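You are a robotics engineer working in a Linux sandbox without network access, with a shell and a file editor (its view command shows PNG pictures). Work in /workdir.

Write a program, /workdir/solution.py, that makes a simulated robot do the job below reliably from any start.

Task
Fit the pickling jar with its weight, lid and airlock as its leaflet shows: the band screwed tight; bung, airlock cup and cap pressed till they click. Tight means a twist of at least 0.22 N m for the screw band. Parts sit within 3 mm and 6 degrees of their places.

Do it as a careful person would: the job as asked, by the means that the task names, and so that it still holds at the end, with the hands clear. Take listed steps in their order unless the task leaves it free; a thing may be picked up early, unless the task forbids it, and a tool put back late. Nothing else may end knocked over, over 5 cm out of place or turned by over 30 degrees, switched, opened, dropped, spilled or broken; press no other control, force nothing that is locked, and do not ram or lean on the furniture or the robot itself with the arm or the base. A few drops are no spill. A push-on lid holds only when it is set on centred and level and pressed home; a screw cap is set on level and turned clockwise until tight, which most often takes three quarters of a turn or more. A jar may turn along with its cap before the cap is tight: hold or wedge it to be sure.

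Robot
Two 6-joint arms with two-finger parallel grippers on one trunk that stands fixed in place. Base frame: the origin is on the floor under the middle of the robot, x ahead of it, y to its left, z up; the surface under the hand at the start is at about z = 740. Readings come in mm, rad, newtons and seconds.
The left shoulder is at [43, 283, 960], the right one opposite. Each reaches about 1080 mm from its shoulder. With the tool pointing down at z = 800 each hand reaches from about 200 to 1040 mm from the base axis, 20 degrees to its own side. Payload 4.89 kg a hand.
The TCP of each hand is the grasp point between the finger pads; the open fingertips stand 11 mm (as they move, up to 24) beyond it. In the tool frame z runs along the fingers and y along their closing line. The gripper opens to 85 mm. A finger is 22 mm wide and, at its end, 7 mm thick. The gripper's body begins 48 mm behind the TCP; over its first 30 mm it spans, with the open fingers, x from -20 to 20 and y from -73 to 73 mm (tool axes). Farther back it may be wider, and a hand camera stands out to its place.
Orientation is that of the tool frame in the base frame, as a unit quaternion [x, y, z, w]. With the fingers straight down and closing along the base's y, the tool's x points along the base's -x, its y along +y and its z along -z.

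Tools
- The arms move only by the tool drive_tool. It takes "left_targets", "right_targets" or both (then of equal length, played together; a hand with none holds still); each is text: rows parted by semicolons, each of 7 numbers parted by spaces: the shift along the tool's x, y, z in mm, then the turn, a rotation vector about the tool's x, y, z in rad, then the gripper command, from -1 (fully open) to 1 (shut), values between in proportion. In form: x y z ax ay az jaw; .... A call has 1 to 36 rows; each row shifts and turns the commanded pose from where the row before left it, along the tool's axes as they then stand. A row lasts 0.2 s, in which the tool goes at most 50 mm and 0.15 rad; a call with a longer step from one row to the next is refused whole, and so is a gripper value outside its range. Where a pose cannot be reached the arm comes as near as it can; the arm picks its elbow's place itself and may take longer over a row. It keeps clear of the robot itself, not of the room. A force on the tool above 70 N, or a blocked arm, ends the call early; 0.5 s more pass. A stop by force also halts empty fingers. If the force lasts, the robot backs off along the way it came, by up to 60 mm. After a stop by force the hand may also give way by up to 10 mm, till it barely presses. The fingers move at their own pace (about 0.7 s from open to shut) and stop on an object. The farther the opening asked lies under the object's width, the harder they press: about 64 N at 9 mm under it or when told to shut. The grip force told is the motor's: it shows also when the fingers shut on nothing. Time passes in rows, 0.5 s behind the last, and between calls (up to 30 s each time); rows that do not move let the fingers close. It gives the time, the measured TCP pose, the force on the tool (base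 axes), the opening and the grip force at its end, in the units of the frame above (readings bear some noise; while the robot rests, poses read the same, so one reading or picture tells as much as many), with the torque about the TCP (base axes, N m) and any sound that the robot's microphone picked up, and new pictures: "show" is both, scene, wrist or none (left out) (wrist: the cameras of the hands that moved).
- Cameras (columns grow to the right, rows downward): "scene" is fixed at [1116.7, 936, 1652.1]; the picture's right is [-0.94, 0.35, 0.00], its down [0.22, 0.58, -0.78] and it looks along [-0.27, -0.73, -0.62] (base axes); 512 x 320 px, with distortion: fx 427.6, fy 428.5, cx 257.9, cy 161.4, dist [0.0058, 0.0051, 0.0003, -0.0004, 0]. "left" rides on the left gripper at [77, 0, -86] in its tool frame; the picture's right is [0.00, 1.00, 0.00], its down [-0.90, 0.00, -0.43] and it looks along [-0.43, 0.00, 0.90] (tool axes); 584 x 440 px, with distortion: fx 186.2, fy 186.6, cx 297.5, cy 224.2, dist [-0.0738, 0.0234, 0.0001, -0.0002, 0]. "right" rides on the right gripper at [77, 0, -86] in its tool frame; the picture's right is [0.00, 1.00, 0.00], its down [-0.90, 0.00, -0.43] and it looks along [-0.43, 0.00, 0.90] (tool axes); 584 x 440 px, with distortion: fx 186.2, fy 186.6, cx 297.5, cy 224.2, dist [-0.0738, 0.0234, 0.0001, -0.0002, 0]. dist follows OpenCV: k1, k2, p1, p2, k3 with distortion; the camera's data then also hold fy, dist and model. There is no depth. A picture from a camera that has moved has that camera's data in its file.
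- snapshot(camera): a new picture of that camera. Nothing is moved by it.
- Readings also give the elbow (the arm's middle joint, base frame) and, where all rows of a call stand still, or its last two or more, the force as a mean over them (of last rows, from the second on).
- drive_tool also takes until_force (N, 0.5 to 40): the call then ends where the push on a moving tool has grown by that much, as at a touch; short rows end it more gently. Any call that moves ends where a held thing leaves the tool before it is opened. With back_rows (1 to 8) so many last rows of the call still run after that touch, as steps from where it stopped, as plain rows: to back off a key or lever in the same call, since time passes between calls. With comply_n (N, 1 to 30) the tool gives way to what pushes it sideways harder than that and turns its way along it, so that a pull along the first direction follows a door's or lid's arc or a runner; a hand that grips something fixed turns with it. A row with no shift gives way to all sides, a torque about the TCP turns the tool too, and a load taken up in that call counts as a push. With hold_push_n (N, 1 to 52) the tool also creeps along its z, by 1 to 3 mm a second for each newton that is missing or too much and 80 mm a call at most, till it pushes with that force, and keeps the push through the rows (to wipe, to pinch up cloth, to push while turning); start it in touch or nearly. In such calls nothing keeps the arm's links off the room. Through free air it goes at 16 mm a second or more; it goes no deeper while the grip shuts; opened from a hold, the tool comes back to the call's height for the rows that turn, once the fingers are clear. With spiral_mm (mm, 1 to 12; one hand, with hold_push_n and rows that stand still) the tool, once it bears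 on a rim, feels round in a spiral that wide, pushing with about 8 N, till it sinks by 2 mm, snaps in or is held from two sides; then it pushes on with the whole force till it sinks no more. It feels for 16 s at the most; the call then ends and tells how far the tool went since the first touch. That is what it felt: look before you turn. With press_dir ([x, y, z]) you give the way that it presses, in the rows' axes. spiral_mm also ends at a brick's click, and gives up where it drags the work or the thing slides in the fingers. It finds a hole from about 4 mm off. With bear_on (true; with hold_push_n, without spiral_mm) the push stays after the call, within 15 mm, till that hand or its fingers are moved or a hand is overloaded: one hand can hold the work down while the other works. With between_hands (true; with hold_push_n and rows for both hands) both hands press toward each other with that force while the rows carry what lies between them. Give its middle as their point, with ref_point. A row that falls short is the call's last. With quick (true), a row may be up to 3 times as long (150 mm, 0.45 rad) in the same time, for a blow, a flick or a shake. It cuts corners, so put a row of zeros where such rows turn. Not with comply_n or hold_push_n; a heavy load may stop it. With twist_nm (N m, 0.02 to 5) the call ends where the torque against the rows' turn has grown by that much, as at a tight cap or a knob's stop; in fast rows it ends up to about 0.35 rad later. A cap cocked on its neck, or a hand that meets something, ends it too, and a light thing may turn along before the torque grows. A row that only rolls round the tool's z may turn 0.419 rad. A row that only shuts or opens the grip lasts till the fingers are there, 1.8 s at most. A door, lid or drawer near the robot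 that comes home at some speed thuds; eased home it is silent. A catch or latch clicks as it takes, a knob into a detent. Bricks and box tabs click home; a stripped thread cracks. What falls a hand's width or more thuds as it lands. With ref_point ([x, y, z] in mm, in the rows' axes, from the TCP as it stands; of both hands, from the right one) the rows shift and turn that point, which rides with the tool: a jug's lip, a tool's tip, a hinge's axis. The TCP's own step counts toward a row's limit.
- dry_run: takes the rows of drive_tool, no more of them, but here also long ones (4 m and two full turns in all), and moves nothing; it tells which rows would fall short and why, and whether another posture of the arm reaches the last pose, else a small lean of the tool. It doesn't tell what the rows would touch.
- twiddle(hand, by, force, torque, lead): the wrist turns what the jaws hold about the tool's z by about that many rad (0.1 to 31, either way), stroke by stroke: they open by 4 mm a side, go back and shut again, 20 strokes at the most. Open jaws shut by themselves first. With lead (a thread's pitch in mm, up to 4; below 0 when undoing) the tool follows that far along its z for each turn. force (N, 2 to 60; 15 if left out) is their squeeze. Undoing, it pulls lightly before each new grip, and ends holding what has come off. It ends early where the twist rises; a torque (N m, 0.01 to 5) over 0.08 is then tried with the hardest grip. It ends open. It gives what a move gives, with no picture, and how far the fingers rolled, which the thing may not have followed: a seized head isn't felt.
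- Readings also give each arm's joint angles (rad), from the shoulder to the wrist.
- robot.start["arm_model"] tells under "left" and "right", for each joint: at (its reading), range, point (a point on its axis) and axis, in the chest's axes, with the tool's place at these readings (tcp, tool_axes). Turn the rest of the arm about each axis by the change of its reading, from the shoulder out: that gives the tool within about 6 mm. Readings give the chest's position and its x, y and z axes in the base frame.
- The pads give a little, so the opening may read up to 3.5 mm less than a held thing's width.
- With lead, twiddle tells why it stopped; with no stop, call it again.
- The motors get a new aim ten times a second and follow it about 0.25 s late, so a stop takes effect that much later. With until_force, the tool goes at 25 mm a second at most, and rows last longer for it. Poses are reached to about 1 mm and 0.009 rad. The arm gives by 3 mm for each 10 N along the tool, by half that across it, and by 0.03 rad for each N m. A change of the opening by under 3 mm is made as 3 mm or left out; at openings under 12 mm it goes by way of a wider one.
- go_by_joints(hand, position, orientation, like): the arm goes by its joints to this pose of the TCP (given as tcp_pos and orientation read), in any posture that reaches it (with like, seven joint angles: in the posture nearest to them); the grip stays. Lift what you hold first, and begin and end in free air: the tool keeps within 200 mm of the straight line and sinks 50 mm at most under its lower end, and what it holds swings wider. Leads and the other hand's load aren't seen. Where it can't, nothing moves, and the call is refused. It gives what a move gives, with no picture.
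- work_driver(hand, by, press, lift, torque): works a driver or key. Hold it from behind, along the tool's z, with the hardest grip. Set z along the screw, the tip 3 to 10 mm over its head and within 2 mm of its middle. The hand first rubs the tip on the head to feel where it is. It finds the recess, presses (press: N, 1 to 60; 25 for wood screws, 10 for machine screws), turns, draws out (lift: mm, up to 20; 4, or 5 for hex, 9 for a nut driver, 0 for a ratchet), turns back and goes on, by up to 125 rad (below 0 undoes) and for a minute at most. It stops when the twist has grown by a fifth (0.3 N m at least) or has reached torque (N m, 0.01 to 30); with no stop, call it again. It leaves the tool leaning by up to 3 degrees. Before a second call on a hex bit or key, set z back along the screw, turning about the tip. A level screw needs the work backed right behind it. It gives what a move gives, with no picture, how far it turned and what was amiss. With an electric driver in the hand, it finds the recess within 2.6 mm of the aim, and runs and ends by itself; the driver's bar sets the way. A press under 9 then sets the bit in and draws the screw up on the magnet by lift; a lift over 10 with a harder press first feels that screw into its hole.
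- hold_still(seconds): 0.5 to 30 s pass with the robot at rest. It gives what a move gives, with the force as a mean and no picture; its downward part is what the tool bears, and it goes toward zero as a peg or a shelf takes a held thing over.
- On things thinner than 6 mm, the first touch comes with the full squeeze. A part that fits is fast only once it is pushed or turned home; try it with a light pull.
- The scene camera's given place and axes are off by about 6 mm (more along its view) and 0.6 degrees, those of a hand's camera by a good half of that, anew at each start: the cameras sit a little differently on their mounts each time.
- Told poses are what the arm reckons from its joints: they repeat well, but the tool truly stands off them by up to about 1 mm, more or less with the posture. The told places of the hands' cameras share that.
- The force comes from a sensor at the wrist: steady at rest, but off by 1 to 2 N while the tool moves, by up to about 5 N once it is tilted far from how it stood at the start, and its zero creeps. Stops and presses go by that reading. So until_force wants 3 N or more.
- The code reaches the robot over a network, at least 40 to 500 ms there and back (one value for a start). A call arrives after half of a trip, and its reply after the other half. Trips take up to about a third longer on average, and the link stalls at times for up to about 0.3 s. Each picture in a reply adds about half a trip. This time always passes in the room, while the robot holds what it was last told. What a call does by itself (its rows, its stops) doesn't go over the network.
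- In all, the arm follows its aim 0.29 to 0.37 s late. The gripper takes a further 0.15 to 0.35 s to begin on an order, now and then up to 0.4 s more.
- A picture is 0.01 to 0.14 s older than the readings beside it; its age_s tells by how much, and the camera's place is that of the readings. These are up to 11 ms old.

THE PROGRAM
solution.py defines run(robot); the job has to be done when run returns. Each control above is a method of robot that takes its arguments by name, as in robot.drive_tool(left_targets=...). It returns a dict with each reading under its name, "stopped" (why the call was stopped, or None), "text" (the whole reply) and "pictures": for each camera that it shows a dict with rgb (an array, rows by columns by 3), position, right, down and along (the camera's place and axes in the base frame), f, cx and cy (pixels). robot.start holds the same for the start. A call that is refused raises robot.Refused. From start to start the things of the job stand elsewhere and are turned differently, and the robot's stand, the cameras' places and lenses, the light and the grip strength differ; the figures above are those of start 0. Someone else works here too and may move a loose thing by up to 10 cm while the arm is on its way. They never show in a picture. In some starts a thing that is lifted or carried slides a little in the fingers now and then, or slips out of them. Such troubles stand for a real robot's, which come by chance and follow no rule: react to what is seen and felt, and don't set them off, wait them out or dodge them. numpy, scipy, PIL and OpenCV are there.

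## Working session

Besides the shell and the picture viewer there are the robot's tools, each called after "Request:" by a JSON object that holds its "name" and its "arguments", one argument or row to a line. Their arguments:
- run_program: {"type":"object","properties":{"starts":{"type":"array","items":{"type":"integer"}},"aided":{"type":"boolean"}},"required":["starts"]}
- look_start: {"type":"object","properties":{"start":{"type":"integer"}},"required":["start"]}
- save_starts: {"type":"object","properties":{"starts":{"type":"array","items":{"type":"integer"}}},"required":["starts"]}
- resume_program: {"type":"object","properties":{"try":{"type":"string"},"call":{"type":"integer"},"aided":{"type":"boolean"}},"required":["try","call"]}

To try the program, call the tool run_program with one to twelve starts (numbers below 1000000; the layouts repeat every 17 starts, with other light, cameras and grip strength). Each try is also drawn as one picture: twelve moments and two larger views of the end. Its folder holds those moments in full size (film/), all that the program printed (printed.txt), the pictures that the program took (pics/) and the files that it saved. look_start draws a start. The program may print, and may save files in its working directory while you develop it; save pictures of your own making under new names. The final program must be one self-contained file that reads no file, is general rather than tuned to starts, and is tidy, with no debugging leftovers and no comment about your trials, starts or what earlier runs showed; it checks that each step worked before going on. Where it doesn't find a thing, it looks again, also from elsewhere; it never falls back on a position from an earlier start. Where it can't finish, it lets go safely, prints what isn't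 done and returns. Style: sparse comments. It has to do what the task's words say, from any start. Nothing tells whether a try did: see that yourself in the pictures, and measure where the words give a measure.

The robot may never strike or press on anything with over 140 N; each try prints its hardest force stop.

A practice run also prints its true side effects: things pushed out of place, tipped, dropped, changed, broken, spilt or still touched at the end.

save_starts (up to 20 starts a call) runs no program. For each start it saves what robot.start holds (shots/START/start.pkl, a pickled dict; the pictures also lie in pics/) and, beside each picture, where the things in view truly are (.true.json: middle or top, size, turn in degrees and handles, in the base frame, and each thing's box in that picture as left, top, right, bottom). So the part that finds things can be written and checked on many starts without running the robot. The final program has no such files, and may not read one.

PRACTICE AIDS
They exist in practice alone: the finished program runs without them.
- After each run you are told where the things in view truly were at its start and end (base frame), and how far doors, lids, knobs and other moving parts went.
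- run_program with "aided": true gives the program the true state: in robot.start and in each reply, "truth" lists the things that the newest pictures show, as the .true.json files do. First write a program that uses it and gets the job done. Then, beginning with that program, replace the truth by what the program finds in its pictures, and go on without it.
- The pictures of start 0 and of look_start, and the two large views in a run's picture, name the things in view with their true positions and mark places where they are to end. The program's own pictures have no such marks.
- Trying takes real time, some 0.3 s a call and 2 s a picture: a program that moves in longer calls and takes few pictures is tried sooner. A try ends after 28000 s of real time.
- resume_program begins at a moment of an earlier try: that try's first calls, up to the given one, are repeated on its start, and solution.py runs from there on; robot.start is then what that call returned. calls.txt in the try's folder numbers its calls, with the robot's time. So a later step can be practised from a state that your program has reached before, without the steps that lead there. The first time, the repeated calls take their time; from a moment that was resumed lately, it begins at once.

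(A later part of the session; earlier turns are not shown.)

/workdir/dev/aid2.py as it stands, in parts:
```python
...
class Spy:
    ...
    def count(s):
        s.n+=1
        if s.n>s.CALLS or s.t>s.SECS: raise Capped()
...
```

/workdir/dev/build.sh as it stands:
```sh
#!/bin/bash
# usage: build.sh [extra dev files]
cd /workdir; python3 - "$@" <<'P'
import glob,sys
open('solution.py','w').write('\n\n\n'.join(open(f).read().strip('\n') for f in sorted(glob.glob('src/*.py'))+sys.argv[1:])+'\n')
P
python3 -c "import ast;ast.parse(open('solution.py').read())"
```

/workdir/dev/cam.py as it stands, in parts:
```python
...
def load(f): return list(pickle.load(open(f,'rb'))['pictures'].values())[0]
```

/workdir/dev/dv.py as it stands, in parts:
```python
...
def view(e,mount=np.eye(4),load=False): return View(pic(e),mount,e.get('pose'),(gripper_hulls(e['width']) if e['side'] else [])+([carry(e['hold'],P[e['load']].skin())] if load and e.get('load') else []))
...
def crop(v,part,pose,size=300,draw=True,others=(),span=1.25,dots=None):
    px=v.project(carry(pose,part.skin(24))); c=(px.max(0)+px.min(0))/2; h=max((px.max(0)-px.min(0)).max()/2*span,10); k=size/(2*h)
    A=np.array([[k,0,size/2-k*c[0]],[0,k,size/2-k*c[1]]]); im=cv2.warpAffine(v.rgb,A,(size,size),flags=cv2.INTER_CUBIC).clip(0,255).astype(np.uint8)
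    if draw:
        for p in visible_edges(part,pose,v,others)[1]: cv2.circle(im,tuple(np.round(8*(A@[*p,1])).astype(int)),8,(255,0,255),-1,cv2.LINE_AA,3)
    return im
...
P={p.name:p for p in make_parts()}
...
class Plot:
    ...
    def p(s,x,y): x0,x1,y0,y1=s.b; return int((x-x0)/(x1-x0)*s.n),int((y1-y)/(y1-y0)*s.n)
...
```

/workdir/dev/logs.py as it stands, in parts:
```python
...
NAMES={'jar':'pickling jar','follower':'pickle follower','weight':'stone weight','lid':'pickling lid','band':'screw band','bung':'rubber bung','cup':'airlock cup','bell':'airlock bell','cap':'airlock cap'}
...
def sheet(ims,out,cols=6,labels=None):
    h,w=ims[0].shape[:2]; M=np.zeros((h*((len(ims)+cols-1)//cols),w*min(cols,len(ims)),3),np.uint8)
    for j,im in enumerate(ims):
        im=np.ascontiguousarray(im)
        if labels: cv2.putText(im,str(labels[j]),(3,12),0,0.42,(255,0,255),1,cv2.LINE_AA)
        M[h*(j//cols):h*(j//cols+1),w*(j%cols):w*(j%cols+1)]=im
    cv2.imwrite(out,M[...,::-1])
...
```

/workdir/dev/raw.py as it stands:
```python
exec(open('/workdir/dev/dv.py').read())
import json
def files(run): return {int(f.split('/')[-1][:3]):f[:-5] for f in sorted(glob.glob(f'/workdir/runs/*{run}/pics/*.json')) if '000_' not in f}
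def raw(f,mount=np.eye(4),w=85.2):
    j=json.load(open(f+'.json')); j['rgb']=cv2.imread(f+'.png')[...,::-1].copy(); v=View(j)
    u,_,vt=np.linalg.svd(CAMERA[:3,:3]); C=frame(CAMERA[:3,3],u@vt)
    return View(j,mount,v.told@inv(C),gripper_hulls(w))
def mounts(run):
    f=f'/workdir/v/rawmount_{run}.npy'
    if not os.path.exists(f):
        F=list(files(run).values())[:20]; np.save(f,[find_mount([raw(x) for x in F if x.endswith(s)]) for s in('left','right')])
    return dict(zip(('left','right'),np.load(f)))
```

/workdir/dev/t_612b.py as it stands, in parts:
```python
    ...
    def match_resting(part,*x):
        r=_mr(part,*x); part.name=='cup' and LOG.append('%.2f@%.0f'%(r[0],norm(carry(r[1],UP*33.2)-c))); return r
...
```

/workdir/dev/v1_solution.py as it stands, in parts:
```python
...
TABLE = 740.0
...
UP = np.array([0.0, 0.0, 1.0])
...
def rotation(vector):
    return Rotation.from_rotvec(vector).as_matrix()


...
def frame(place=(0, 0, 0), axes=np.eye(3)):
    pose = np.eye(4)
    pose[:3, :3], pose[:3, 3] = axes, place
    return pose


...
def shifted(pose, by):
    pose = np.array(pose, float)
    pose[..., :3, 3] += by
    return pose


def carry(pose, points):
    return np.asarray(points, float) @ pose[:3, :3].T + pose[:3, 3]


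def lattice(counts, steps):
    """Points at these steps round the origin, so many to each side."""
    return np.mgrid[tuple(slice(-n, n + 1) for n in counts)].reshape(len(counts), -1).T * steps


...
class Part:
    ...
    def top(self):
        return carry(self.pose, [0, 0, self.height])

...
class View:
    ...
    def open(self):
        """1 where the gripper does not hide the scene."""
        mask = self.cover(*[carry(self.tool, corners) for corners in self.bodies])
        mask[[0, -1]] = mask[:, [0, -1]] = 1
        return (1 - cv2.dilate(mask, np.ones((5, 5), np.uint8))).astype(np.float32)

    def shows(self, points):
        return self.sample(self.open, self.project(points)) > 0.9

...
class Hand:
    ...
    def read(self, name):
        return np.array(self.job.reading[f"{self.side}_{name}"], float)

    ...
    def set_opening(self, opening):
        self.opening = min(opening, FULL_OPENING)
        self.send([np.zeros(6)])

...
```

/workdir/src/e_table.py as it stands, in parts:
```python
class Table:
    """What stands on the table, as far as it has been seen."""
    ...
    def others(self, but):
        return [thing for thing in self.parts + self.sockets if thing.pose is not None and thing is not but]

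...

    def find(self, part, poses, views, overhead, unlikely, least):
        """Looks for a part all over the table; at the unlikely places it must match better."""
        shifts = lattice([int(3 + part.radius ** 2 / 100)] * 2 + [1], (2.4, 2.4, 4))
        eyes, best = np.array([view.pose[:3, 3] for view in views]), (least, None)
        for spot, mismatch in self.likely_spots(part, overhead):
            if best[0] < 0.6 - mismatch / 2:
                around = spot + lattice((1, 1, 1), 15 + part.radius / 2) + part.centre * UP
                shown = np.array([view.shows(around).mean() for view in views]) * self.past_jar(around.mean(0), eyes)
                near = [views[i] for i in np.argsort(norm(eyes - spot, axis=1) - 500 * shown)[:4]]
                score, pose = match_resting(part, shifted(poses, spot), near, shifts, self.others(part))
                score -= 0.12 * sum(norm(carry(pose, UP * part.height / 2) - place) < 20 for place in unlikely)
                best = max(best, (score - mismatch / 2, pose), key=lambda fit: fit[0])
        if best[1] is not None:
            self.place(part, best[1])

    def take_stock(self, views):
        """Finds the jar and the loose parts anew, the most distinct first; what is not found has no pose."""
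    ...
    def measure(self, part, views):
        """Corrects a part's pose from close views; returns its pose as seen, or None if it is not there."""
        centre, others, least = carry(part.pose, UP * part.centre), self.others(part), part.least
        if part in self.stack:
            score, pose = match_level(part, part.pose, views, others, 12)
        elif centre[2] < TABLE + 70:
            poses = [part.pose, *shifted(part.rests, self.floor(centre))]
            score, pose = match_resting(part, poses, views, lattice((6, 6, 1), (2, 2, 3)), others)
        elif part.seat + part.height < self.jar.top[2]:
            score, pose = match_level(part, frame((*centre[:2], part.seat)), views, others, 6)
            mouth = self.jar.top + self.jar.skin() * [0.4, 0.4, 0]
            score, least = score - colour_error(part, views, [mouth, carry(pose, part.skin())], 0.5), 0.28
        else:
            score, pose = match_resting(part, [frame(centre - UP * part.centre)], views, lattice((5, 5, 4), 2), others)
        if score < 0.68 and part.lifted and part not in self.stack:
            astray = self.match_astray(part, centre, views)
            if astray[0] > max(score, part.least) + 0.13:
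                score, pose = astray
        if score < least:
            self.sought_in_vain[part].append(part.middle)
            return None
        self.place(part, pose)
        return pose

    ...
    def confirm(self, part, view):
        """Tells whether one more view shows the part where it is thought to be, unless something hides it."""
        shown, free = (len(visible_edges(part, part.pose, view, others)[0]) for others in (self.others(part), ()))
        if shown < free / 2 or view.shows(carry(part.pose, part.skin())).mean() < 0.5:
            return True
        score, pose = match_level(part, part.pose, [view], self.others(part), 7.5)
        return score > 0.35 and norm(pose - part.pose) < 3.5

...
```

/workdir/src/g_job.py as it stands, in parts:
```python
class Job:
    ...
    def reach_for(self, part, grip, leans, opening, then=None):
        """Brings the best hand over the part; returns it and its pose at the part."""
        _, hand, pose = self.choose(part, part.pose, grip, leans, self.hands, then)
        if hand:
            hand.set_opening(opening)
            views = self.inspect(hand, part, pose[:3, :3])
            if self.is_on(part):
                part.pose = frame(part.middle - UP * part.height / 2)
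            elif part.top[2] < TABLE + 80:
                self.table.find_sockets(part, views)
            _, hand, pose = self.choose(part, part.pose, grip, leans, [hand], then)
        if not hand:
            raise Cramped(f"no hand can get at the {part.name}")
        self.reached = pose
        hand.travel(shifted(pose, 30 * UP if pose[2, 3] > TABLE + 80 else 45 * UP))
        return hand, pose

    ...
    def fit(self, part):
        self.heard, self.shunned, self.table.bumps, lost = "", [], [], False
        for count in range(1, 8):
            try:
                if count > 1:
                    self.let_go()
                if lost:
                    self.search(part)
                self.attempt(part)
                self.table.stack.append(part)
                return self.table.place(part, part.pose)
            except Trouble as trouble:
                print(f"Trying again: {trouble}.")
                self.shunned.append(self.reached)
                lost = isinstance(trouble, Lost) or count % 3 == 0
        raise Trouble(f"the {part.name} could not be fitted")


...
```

View /workdir/v/j.png

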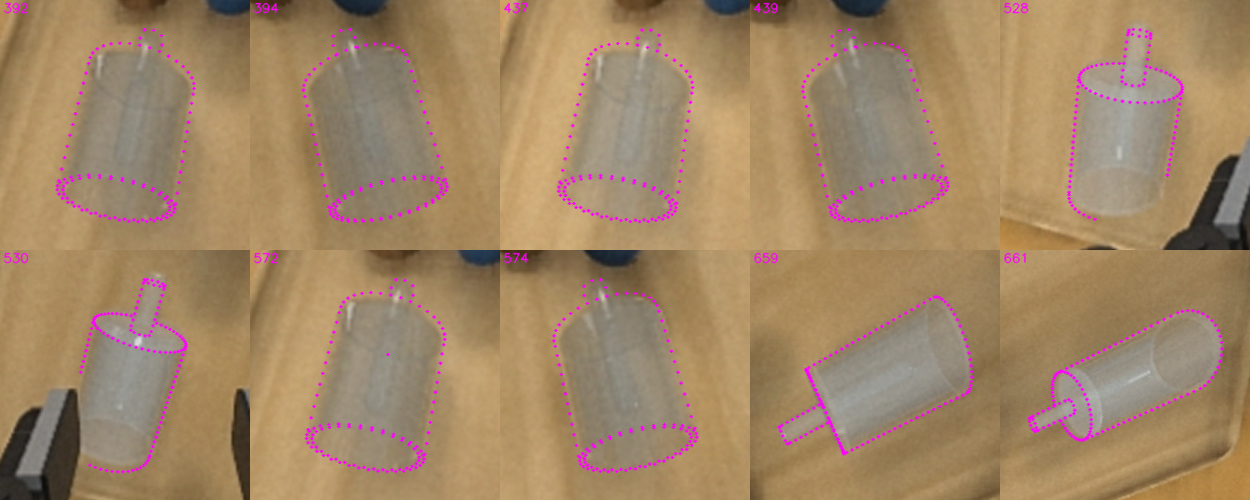

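```bash
cd /workdir; export OMP_NUM_THREADS=1 OPENBLAS_NUM_THREADS=1; python3 - <<'P'
import glob,re,numpy as np,collections
R=collections.defaultdict(list)
for f in sorted(glob.glob('runs/02[0-4]_*/log.txt')):
    for l in open(f):
        m=re.match(r'\s+M (measure|confirm) (\w+) (-?[\d.]+) \[([^\]]*)\] tilt (\d+) ERR \[([^\]]*)\] (-?\d+)',l)
        if m:
            e=np.linalg.norm([float(x) for x in m[6].split()]); z=float(m[4].split()[2])
            R[m[2],m[1],'ok' if e<6 and abs(int(m[7]))<30 else 'bad'].append(float(m[3]))
for k in sorted(R):
    v=np.sort(R[k]); print(*k,len(v),v[:7] if k[2]=='ok' else v[::-1][:7],'median %.2f'%np.median(v))
P
cat > dev/t_neg.py <<'P'
exec(open('/workdir/dev/dv.py').read())
rng=np.random.default_rng(0)
for run in sys.argv[1:]:
    L=load(run); out=[]
    for a,b in pairwise(L):
        if a['tag']==b['tag'] and a['tag'].startswith('inspect') and b['call']-a['call']==2 and not a['load'] and a['tag'].split()[1] in('lid','bung','bell','cap','band'):
            n=a['tag'].split()[1]; c=np.array(a['all'][NAMES[n]]['centre'])
            if c[2]>800: continue
            V=[view(e,e['mount']) for e in(a,b)]; cup=P['cup']
            for t in range(2):
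                d=rng.uniform(0,6.28); s=np.array([c[0]+60*np.cos(d),c[1]+60*np.sin(d),743])
                if norm((s-a['all']['airlock cup']['centre'])[:2])<70 or min(v.shows(s+lattice((1,1,0),25)).mean() for v in V)<.8: continue
                sc,pose=match_resting(cup,shifted(cup.rests,s),V,lattice((6,6,1),(2,2,3)),[]); out.append(sc)
    print(run[-3:],*['%.2f'%x for x in sorted(out)[::-1]],flush=True)
P
python3 dev/t_neg.py 024_start56{1,6,7,8} 023_start54{4,5} > v/j1.txt & python3 dev/t_neg.py 024_start569 024_start57{3,4,6} 023_start55{3,4} > v/j2.txt; wait; cat v/j1.txt v/j2.txt
```

```text
band confirm bad 3 [0.54 0.45 0.15] median 0.45
band confirm ok 142 [0.58 0.69 0.7  0.72 0.72 0.73 0.73] median 0.82
band measure bad 9 [0.62 0.52 0.38 0.37 0.37 0.22 0.2 ] median 0.37
band measure ok 177 [0.59 0.69 0.69 0.7  0.72 0.77 0.78] median 0.87
bell confirm bad 8 [0.92 0.92 0.91 0.88 0.77 0.74 0.67] median 0.82
bell confirm ok 144 [0.43 0.51 0.53 0.54 0.55 0.55 0.58] median 0.79
bell measure bad 12 [0.94 0.94 0.91 0.89 0.79 0.77 0.72] median 0.74
bell measure ok 141 [0.33 0.37 0.39 0.64 0.74 0.76 0.77] median 0.86
bung confirm bad 2 [0.87 0.62] median 0.74
bung confirm ok 104 [0.43 0.44 0.48 0.51 0.51 0.52 0.53] median 0.72
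bung measure bad 6 [ 0.85  0.68  0.65  0.64  0.58 -0.29] median 0.65
bung measure ok 223 [0.52 0.53 0.59 0.59 0.6  0.65 0.71] median 0.85
cap confirm bad 5 [0.75 0.72 0.7  0.58 0.48] median 0.70
cap confirm ok 114 [0.58 0.59 0.59 0.6  0.6  0.62 0.62] median 0.78
cap measure bad 9 [0.94 0.88 0.88 0.86 0.85 0.84 0.81] median 0.85
cap measure ok 171 [0.6  0.65 0.69 0.7  0.72 0.72 0.73] median 0.88
cup confirm bad 1 [0.44] median 0.44
cup confirm ok 175 [0.35 0.35 0.36 0.37 0.38 0.38 0.39] median 0.62
cup measure bad 10 [0.49 0.45 0.32 0.31 0.29 0.29 0.29] median 0.29
cup measure ok 305 [0.42 0.46 0.47 0.47 0.47 0.49 0.49] median 0.66
follower confirm bad 1 [-0.65] median -0.65
follower confirm ok 112 [0.18 0.2  0.21 0.21 0.22 0.23 0.51] median 0.79
follower measure bad 13 [ 0.49  0.4   0.25  0.01 -0.03 -0.03 -0.05] median -0.05
follower measure ok 73 [0.58 0.69 0.7  0.7  0.71 0.71 0.72] median 0.83
jar confirm ok 42 [0.6  0.64 0.66 0.66 0.66 0.67 0.68] median 0.71
jar measure ok 209 [0.6  0.6  0.61 0.62 0.62 0.62 0.62] median 0.77
lid confirm bad 2 [ 0.63 -0.03] median 0.30
lid confirm ok 97 [0.72 0.73 0.73 0.74 0.74 0.74 0.74] median 0.79
lid measure bad 5 [ 0.76  0.41  0.01 -0.15 -0.16] median 0.01
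lid measure ok 179 [0.67 0.75 0.76 0.76 0.76 0.76 0.77] median 0.89
weight confirm bad 2 [0.75 0.74] median 0.74
weight confirm ok 110 [0.49 0.51 0.51 0.51 0.54 0.55 0.55] median 0.64
weight measure bad 4 [0.43 0.35 0.31 0.2 ] median 0.33
weight measure ok 139 [0.4  0.44 0.44 0.46 0.46 0.48 0.49] median 0.62
561 0.16 0.15 0.13 0.04 0.04 0.03 0.03 -0.10
566 0.18 0.17 0.16 0.16 0.15 0.15 0.15 0.11 -0.05
567 0.22 0.21 0.17 0.17 0.16 0.16 0.15 0.14 0.14 0.14
568 0.19 0.18 0.14 0.14 0.13 0.11 0.10 -0.00
544 0.40 0.28 0.21 0.17 0.13 0.12 0.09 0.01
545 0.19 0.17 0.17 0.16 0.16 0.16 0.11 0.09 0.09 -0.12
569 0.24 0.19 0.10 0.09 0.06 0.04 0.02 -0.01 -0.11
573 0.28 0.24 0.19 0.18 0.13 0.11 0.08 0.02 -0.10
574 0.27 0.19 0.18 0.18 0.18 0.17 0.17 0.16 0.16
576 0.28 0.22 0.21 0.21 0.19 0.16 0.15 0.12 0.11
553 0.26 0.20 0.19 0.19 0.18 0.18 0.14 0.09 0.07 0.03 0.03 -0.02 -0.10
554 0.31 0.28 0.23 0.19 0.18 0.18 0.17 0.17 0.16 0.16 0.13
```

```bash
cd /workdir; export OMP_NUM_THREADS=1 OPENBLAS_NUM_THREADS=1; grep -B2 -A1 -E "M confirm follower 0.[12]" runs/02[0-4]_*/log.txt | grep -E "confirm|^runs.*P[0-9]" | cut -c6-150 | head -14; cat > dev/t_612c.py <<'P'
exec(open('/workdir/dev/raw.py').read())
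F=files('025_start612'); M=mounts('025_start612'); K=list(F); c=np.array([848,198,763.]); ims=[]; lab=[]
tb=Table(); tb.leaflet=frame((585,43,740),rotation([0,0,np.radians(6)])); tb.stack=tb.parts[:6]; p=tb.parts[6]; p.lifted=True; tb.sought_in_vain[p]=[c,c]
for a,b,pair in ((443,476,(481,483)),(490,523,(528,530)),(622,655,(659,661))):
    if a>600: tb.sought_in_vain[p].append(c)
    tb.take_stock([raw(F[n],M[F[n].split('_')[-1]]) for n in K if a<=n<=b]); print(a,p.middle,p.pose[:3,2]); first=p.pose
    V=[raw(F[n],M['left'],45) for n in pair]; _mr=match_resting
    def match_resting(part,*x):
        r=_mr(part,*x); print('  %.2f'%r[0],carry(r[1],UP*33.2),r[1][:3,2]); global last; last=r[1]; return r
    r=tb.measure(p,V); match_resting=_mr; print('  ->',r is not None)
    for v,n in zip(V,pair): ims.append(crop(v,p,r if r is not None else first,300,True,span=2)); lab.append(n)
sheet(ims,'/workdir/v/j.png',3,lab)
P
python3 dev/t_612c.py
```

```text
020_start431/log.txt-P43 c108 237.9 r approach follower ([729.0, -36.0, 760.0], 0, [740.0, 781.0]) 
020_start431/log.txt:   M confirm follower 0.20 [730.3 -34.5 760.2] tilt 0 ERR [1.3 1.5 0.2] 0
020_start431/log.txt-P46 c117 250.8 r approach follower ([729.0, -36.0, 760.0], 0, [740.0, 781.0]) 
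020_start431/log.txt:   M confirm follower 0.21 [727.5 -35.1 760.2] tilt 0 ERR [-1.5  0.9  0.2] 0
020_start431/log.txt-P65 c162 355.0 r approach follower ([729.0, -36.0, 760.0], 0, [740.0, 781.0]) 
020_start431/log.txt:   M confirm follower 0.23 [726.5 -34.6 760.2] tilt 0 ERR [-2.5  1.4  0.2] 0
020_start431/log.txt-P68 c171 368.1 r approach follower ([729.0, -36.0, 760.0], 0, [740.0, 781.0]) 
020_start431/log.txt:   M confirm follower 0.22 [727.3 -34.9 760.2] tilt 0 ERR [-1.7  1.1  0.2] 0
020_start431/log.txt-P71 c180 381.3 r approach follower ([729.0, -36.0, 760.0], 0, [740.0, 781.0]) 
020_start431/log.txt:   M confirm follower 0.21 [727.2 -35.4 760.2] tilt 0 ERR [-1.8  0.6  0.2] 0
020_start431/log.txt-P90 c225 494.4 r approach follower ([729.0, -36.0, 760.0], 0, [740.0, 781.0]) 
020_start431/log.txt:   M confirm follower 0.18 [726.8 -35.2 760.2] tilt 0 ERR [-2.2  0.8  0.2] 0
443 [815.53 103.82 764.17] [0.28 0.76 0.59]
  0.45 [815.41 105.57 767.72] [0.3  0.75 0.59]
  0.41 [828.44 120.66 767.39] [-0.02 -0.8   0.6 ]
  -> True
490 [852.03 120.4  764.55] [-0.69  0.35  0.64]
  0.23 [858.07 125.68 776.22] [ 0.04 -0.01 -1.  ]
  0.40 [831.21 103.5  767.27] [-0.19  0.75  0.64]
  -> False
622 [438.   246.05 762.78] [0.29 0.87 0.39]
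  0.00 [427.   237.04 770.2 ] [-0.  0. -1.]
  0.00 [410.2  220.24 773.2 ] [-0.  0. -1.]
  -> False
```

View /workdir/v/j.png

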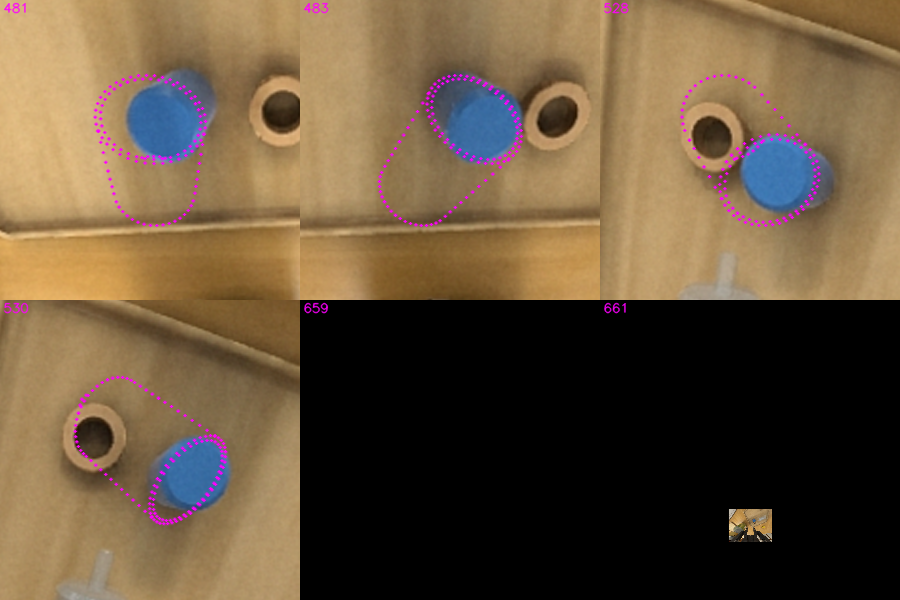

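```bash
cd /workdir; python3 - <<'P'
import glob,re,numpy as np
for f in sorted(glob.glob('runs/02[0-4]_*/log.txt')):
    for l in open(f):
        m=re.match(r'\s+M (measure|confirm) (cup|weight) (-?[\d.]+) \[([^\]]*)\] tilt (\d+) ERR \[([^\]]*)\] (-?\d+)',l)
        if m:
            e=np.linalg.norm([float(x) for x in m[6].split()]); bad=not(e<6 and abs(int(m[7]))<30)
            if bad or float(m[3])<(.48 if m[1]=='measure' else .39): print(f[5:17],'BAD' if bad else 'ok ',' '.join(l.split()[1:]))
P
```

```text
020_start423 BAD confirm weight 0.75 [ 679.6 -228.6 759. ] tilt 0 ERR [ 1.6 -1.6 -6. ] 0
020_start423 BAD confirm weight 0.74 [ 679.7 -229.2 759. ] tilt 0 ERR [ 1.7 -2.2 -6. ] 0
020_start427 ok  measure cup 0.47 [683.8 84.7 758.7] tilt 88 ERR [ 0.8 -1.3 -4.3] -2
020_start427 ok  confirm cup 0.35 [680.3 87. 763. ] tilt 90 ERR [-2.7 2. -0. ] 0
020_start427 ok  confirm cup 0.37 [683.9 88.1 763. ] tilt 90 ERR [-0.1 2.1 0. ] 0
020_start428 ok  measure weight 0.44 [727.9 82.7 849. ] tilt 0 ERR [ 0.9 -1.3 0. ] 0
020_start428 ok  measure weight 0.46 [726.9 84.5 849. ] tilt 0 ERR [0.9 3.5 0. ] 0
020_start430 BAD measure cup 0.27 [619.6 -16.9 916.7] tilt 0 ERR [-24.4 -82.9 144.7] -69
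020_start430 BAD measure cup 0.29 [618.9 -15.8 916.4] tilt 0 ERR [-25.1 -81.8 144.4] -69
020_start430 BAD measure cup 0.29 [619.7 -16.8 916.3] tilt 0 ERR [-24.3 -82.8 144.3] -69
020_start430 BAD measure cup 0.28 [618.3 -15.2 916.3] tilt 0 ERR [-25.7 -81.2 144.3] -69
020_start430 BAD measure cup 0.29 [618.5 -15. 916.4] tilt 0 ERR [-25.5 -81. 144.4] -69
020_start432 BAD measure cup 0.32 [828.4 6.2 912.6] tilt 0 ERR [123.4 -31.8 155.6] -90
020_start437 ok  measure cup 0.47 [791.1 158.2 761.9] tilt 90 ERR [ 0.1 0.2 -1.1] -0
020_start439 BAD measure weight 0.35 [839.6 -22.2 849. ] tilt 0 ERR [-39.4 95.8 87. ] -150
020_start439 BAD measure weight 0.31 [840.4 -21.5 849. ] tilt 0 ERR [-38.6 96.5 87. ] -150
021_start519 BAD measure weight 0.43 [828.8 112.3 849. ] tilt 0 ERR [ 8.8 17.3 -39. ] 0
021_start519 BAD measure weight 0.20 [824. 93.7 849. ] tilt 0 ERR [ 4. -1.3 -39. ] 0
021_start519 ok  confirm cup 0.38 [786.1 289.1 763. ] tilt 90 ERR [-0.9 0.1 0. ] -0
021_start523 BAD measure cup 0.31 [737.5 -1.2 918.1] tilt 0 ERR [ 17.5 -151.2 155.1] -91
021_start523 ok  confirm cup 0.36 [799.8 238.2 763. ] tilt 90 ERR [-2.2 -2.8 -0. ] -1
021_start524 ok  measure weight 0.46 [ 796.9 -225.6 767.6] tilt 92 ERR [-0.1 0.4 0.6] 2
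022_start529 BAD measure cup 0.45 [639. 178.2 755.8] tilt 94 ERR [ 4. 3.2 -7.2] 4
022_start529 BAD confirm cup 0.44 [638.6 177.9 755.8] tilt 94 ERR [ 3.6 2.9 -7.2] 4
022_start529 BAD measure cup 0.49 [635.8 172.9 750.8] tilt 89 ERR [ 3.8 -1.1 -12.2] -1
023_start546 ok  measure cup 0.42 [635.5 180. 761.6] tilt 90 ERR [ 0.5 1. -1.4] -0
023_start546 ok  measure cup 0.46 [635.2 179.9 763.7] tilt 91 ERR [0.2 0.9 0.7] 1
023_start548 ok  confirm cup 0.35 [968.7 165.4 757. ] tilt 90 ERR [0.7 0.4 0. ] 0
023_start548 BAD measure cup 0.14 [731.6 -12.9 916.2] tilt 0 ERR [-11.4 -29.9 0.2] 0
023_start553 ok  measure cup 0.47 [850. 296.2 761.9] tilt 89 ERR [ 1. 0.2 -1.1] -1
023_start558 ok  measure weight 0.40 [840.9 -20.1 849. ] tilt 0 ERR [-0.1 0.9 0. ] 0
024_start561 ok  measure weight 0.44 [831. -33.9 849. ] tilt 0 ERR [-0. -0.9 0. ] 0
024_start574 ok  confirm cup 0.38 [698.9 287.3 763. ] tilt 90 ERR [-1.1 0.3 0. ] -0
```

```bash
cd /workdir; export OMP_NUM_THREADS=1 OPENBLAS_NUM_THREADS=1; python3 - <<'P'
def sub(f,a,b):
    s=open(f).read(); assert s.count(a)==1,(f,a,s.count(a)); open(f,'w').write(s.replace(a,b))
T='src/e_table.py'
sub(T,'''            score, pose = match_resting(part, poses, views, lattice((6, 6, 1), (2, 2, 3)), others)
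''','''            score, pose = match_resting(part, poses, views, lattice((6, 6, 1), (2, 2, 3)), others)
            found_again = any(norm(part.middle - place) < 20 for place in self.sought_in_vain[part])
            least -= 0.08 * part.clear + 0.04 * found_again
''')
sub(T,'''        if score < least:
            self.sought''','''        if score < least or self.encloses_another(part, pose):
            self.sought''')
sub(T,'''        return score > 0.35 and norm''','''        return score > (0.27 if part.clear else 0.35) and norm''')
sub(T,'''    def find(self, part, poses''','''    def encloses_another(self, part, pose):
        """Whether the top of another part on the table would lie inside this one."""
        tops = [other.top for other in self.others(part) if other.colour and other.top[2] < TABLE + 80]
        x, y, z = carry(inv(pose), np.reshape(tops, (-1, 3))).T
        return part.height > 30 and any((np.hypot(x, y) < part.radius / 2) & (0 < z) & (z < part.height + 6))

    def find(self, part, poses''')
sub(T,'''                best = max(best, (score - mismatch / 2, pose), key=lambda fit: fit[0])
''','''                if score - mismatch / 2 > best[0] and not self.encloses_another(part, pose):
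                    best = score - mismatch / 2, pose
''')
G='src/g_job.py'
sub(G,'''        if hand:
            hand.set_opening(opening)
''','''        if hand:
            self.reached = pose
            hand.set_opening(opening)
''')
sub(G,"for count in range(1, 8):","for count in range(1, 10):")
P
sed -n '/def measure/,/def match_astray/p' src/e_table.py
```

```text
    def measure(self, part, views):
        """Corrects a part's pose from close views; returns its pose as seen, or None if it is not there."""
        centre, others, least = carry(part.pose, UP * part.centre), self.others(part), part.least
        if part in self.stack:
            score, pose = match_level(part, part.pose, views, others, 12)
        elif centre[2] < TABLE + 70:
            poses = [part.pose, *shifted(part.rests, self.floor(centre))]
            score, pose = match_resting(part, poses, views, lattice((6, 6, 1), (2, 2, 3)), others)
            found_again = any(norm(part.middle - place) < 20 for place in self.sought_in_vain[part])
            least -= 0.08 * part.clear + 0.04 * found_again
        elif part.seat + part.height < self.jar.top[2]:
            score, pose = match_level(part, frame((*centre[:2], part.seat)), views, others, 6)
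            mouth = self.jar.top + self.jar.skin() * [0.4, 0.4, 0]
            score, least = score - colour_error(part, views, [mouth, carry(pose, part.skin())], 0.5), 0.28
        else:
            score, pose = match_resting(part, [frame(centre - UP * part.centre)], views, lattice((5, 5, 4), 2), others)
        if score < 0.68 and part.lifted and part not in self.stack:
            astray = self.match_astray(part, centre, views)
            if astray[0] > max(score, part.least) + 0.13:
                score, pose = astray
        if score < least or self.encloses_another(part, pose):
            self.sought_in_vain[part].append(part.middle)
            return None
        self.place(part, pose)
        return pose

    def match_astray(self, part, near, views):
```

```bash
cd /workdir; export OMP_NUM_THREADS=1 OPENBLAS_NUM_THREADS=1; python3 - <<'P'
def sub(f,a,b):
    s=open(f).read(); assert s.count(a)==1,(f,a,s.count(a)); open(f,'w').write(s.replace(a,b))
T='src/e_table.py'
sub(T,"if score < least or self.encloses_another(part, pose):","if score < least:")
sub(T,'''        """Whether the top of another part on the table would lie inside this one."""
        tops = [other.top for other in self.others(part) if other.colour and other.top[2] < TABLE + 80]
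        x, y, z = carry(inv(pose), np.reshape(tops, (-1, 3))).T
        return part.height > 30 and any(''','''        """Whether the top of another part would lie inside this one."""
        x, y, z = carry(inv(pose), np.reshape([other.top for other in self.others(part)], (-1, 3))).T
        return any(''')
sub(T,'''                if score - mismatch / 2 > best[0] and not self.encloses_another(part, pose):
                    best = score - mismatch / 2, pose
''','''                score -= 0.15 * self.encloses_another(part, pose)
                best = max(best, (score - mismatch / 2, pose), key=lambda fit: fit[0])
''')
P
cat > dev/t_612d.py <<'P'
exec(open('/workdir/dev/raw.py').read())
F=files('025_start612'); M=mounts('025_start612'); K=list(F); c=np.array([848,198,763.])
tb=Table(); tb.leaflet=frame((585,43,740),rotation([0,0,np.radians(6)])); tb.stack=tb.parts[:6]; p=tb.parts[6]; p.lifted=True
for a,b,pair,n in ((399,432,(392,394),0),(443,476,(437,439),2),(490,523,(572,574),2)):
    tb.sought_in_vain[p]=[c]*n
    tb.take_stock([raw(F[n],M[F[n].split('_')[-1]]) for n in K if a<=n<=b]); print(a,p.middle,p.pose[:3,2],end=' ')
    V=[raw(F[n],M['left'],45) for n in pair]; r=tb.measure(p,V); print('->',r is not None,p.middle,[tb.confirm(p,v) for v in V])
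P
python3 dev/t_612d.py & python3 dev/t_scatter.py 022_start529 022_start533 022_start537 022_start540; wait
```

```text
529 33s |bung(90) 38/6 err 7 t162 spot#0 d3 m0.18
529 19s |cup(90) 0/53 err 8 t96 spot#0 d7 m0.06
399 [849.71 197.77 763.  ] [0. 1. 0.] -> True [848.36 198.71 763.  ] [np.True_, np.True_]
443 [473.68  96.13 756.54] [ 0.52 -0.81  0.27] -> True [450.5   83.46 772.5 ] [np.True_, True]
490 [438.54 246.11 762.87] [0.29 0.88 0.39] -> False [438.54 246.11 762.87] [True, True]
533 51s |follower(116) 51/22 err 1 t114 spot#3 d8 m0.56 |cap(27) 67/0 err 9 t0 spot#0 d3 m0.06
533 74s |follower(116) 71/0 err 2 t114 spot#0 d11 m0.46
537 22s
537 11s
540 44s |weight(90) 50/60 err 395 t90 spot#0 d7 m0.02 |cup(90) 0/37 err 491 t140 spot#0 d375 m0.09
540 14s
```

```bash
cd /workdir; export OMP_NUM_THREADS=1 OPENBLAS_NUM_THREADS=1; dev/build.sh; awk 'length>120' solution.py | wc -l; python3 dev/fake.py q 3 2>&1 | tail -1; diff dev/v1_solution.py solution.py | grep -c '^[<>]'; cp solution.py dev/v2_solution.py
```

```text
0
3 rows 1681 calls 279 cpu 5 leaflet 99 20 picks 8 bung240 bung240 []
13
```

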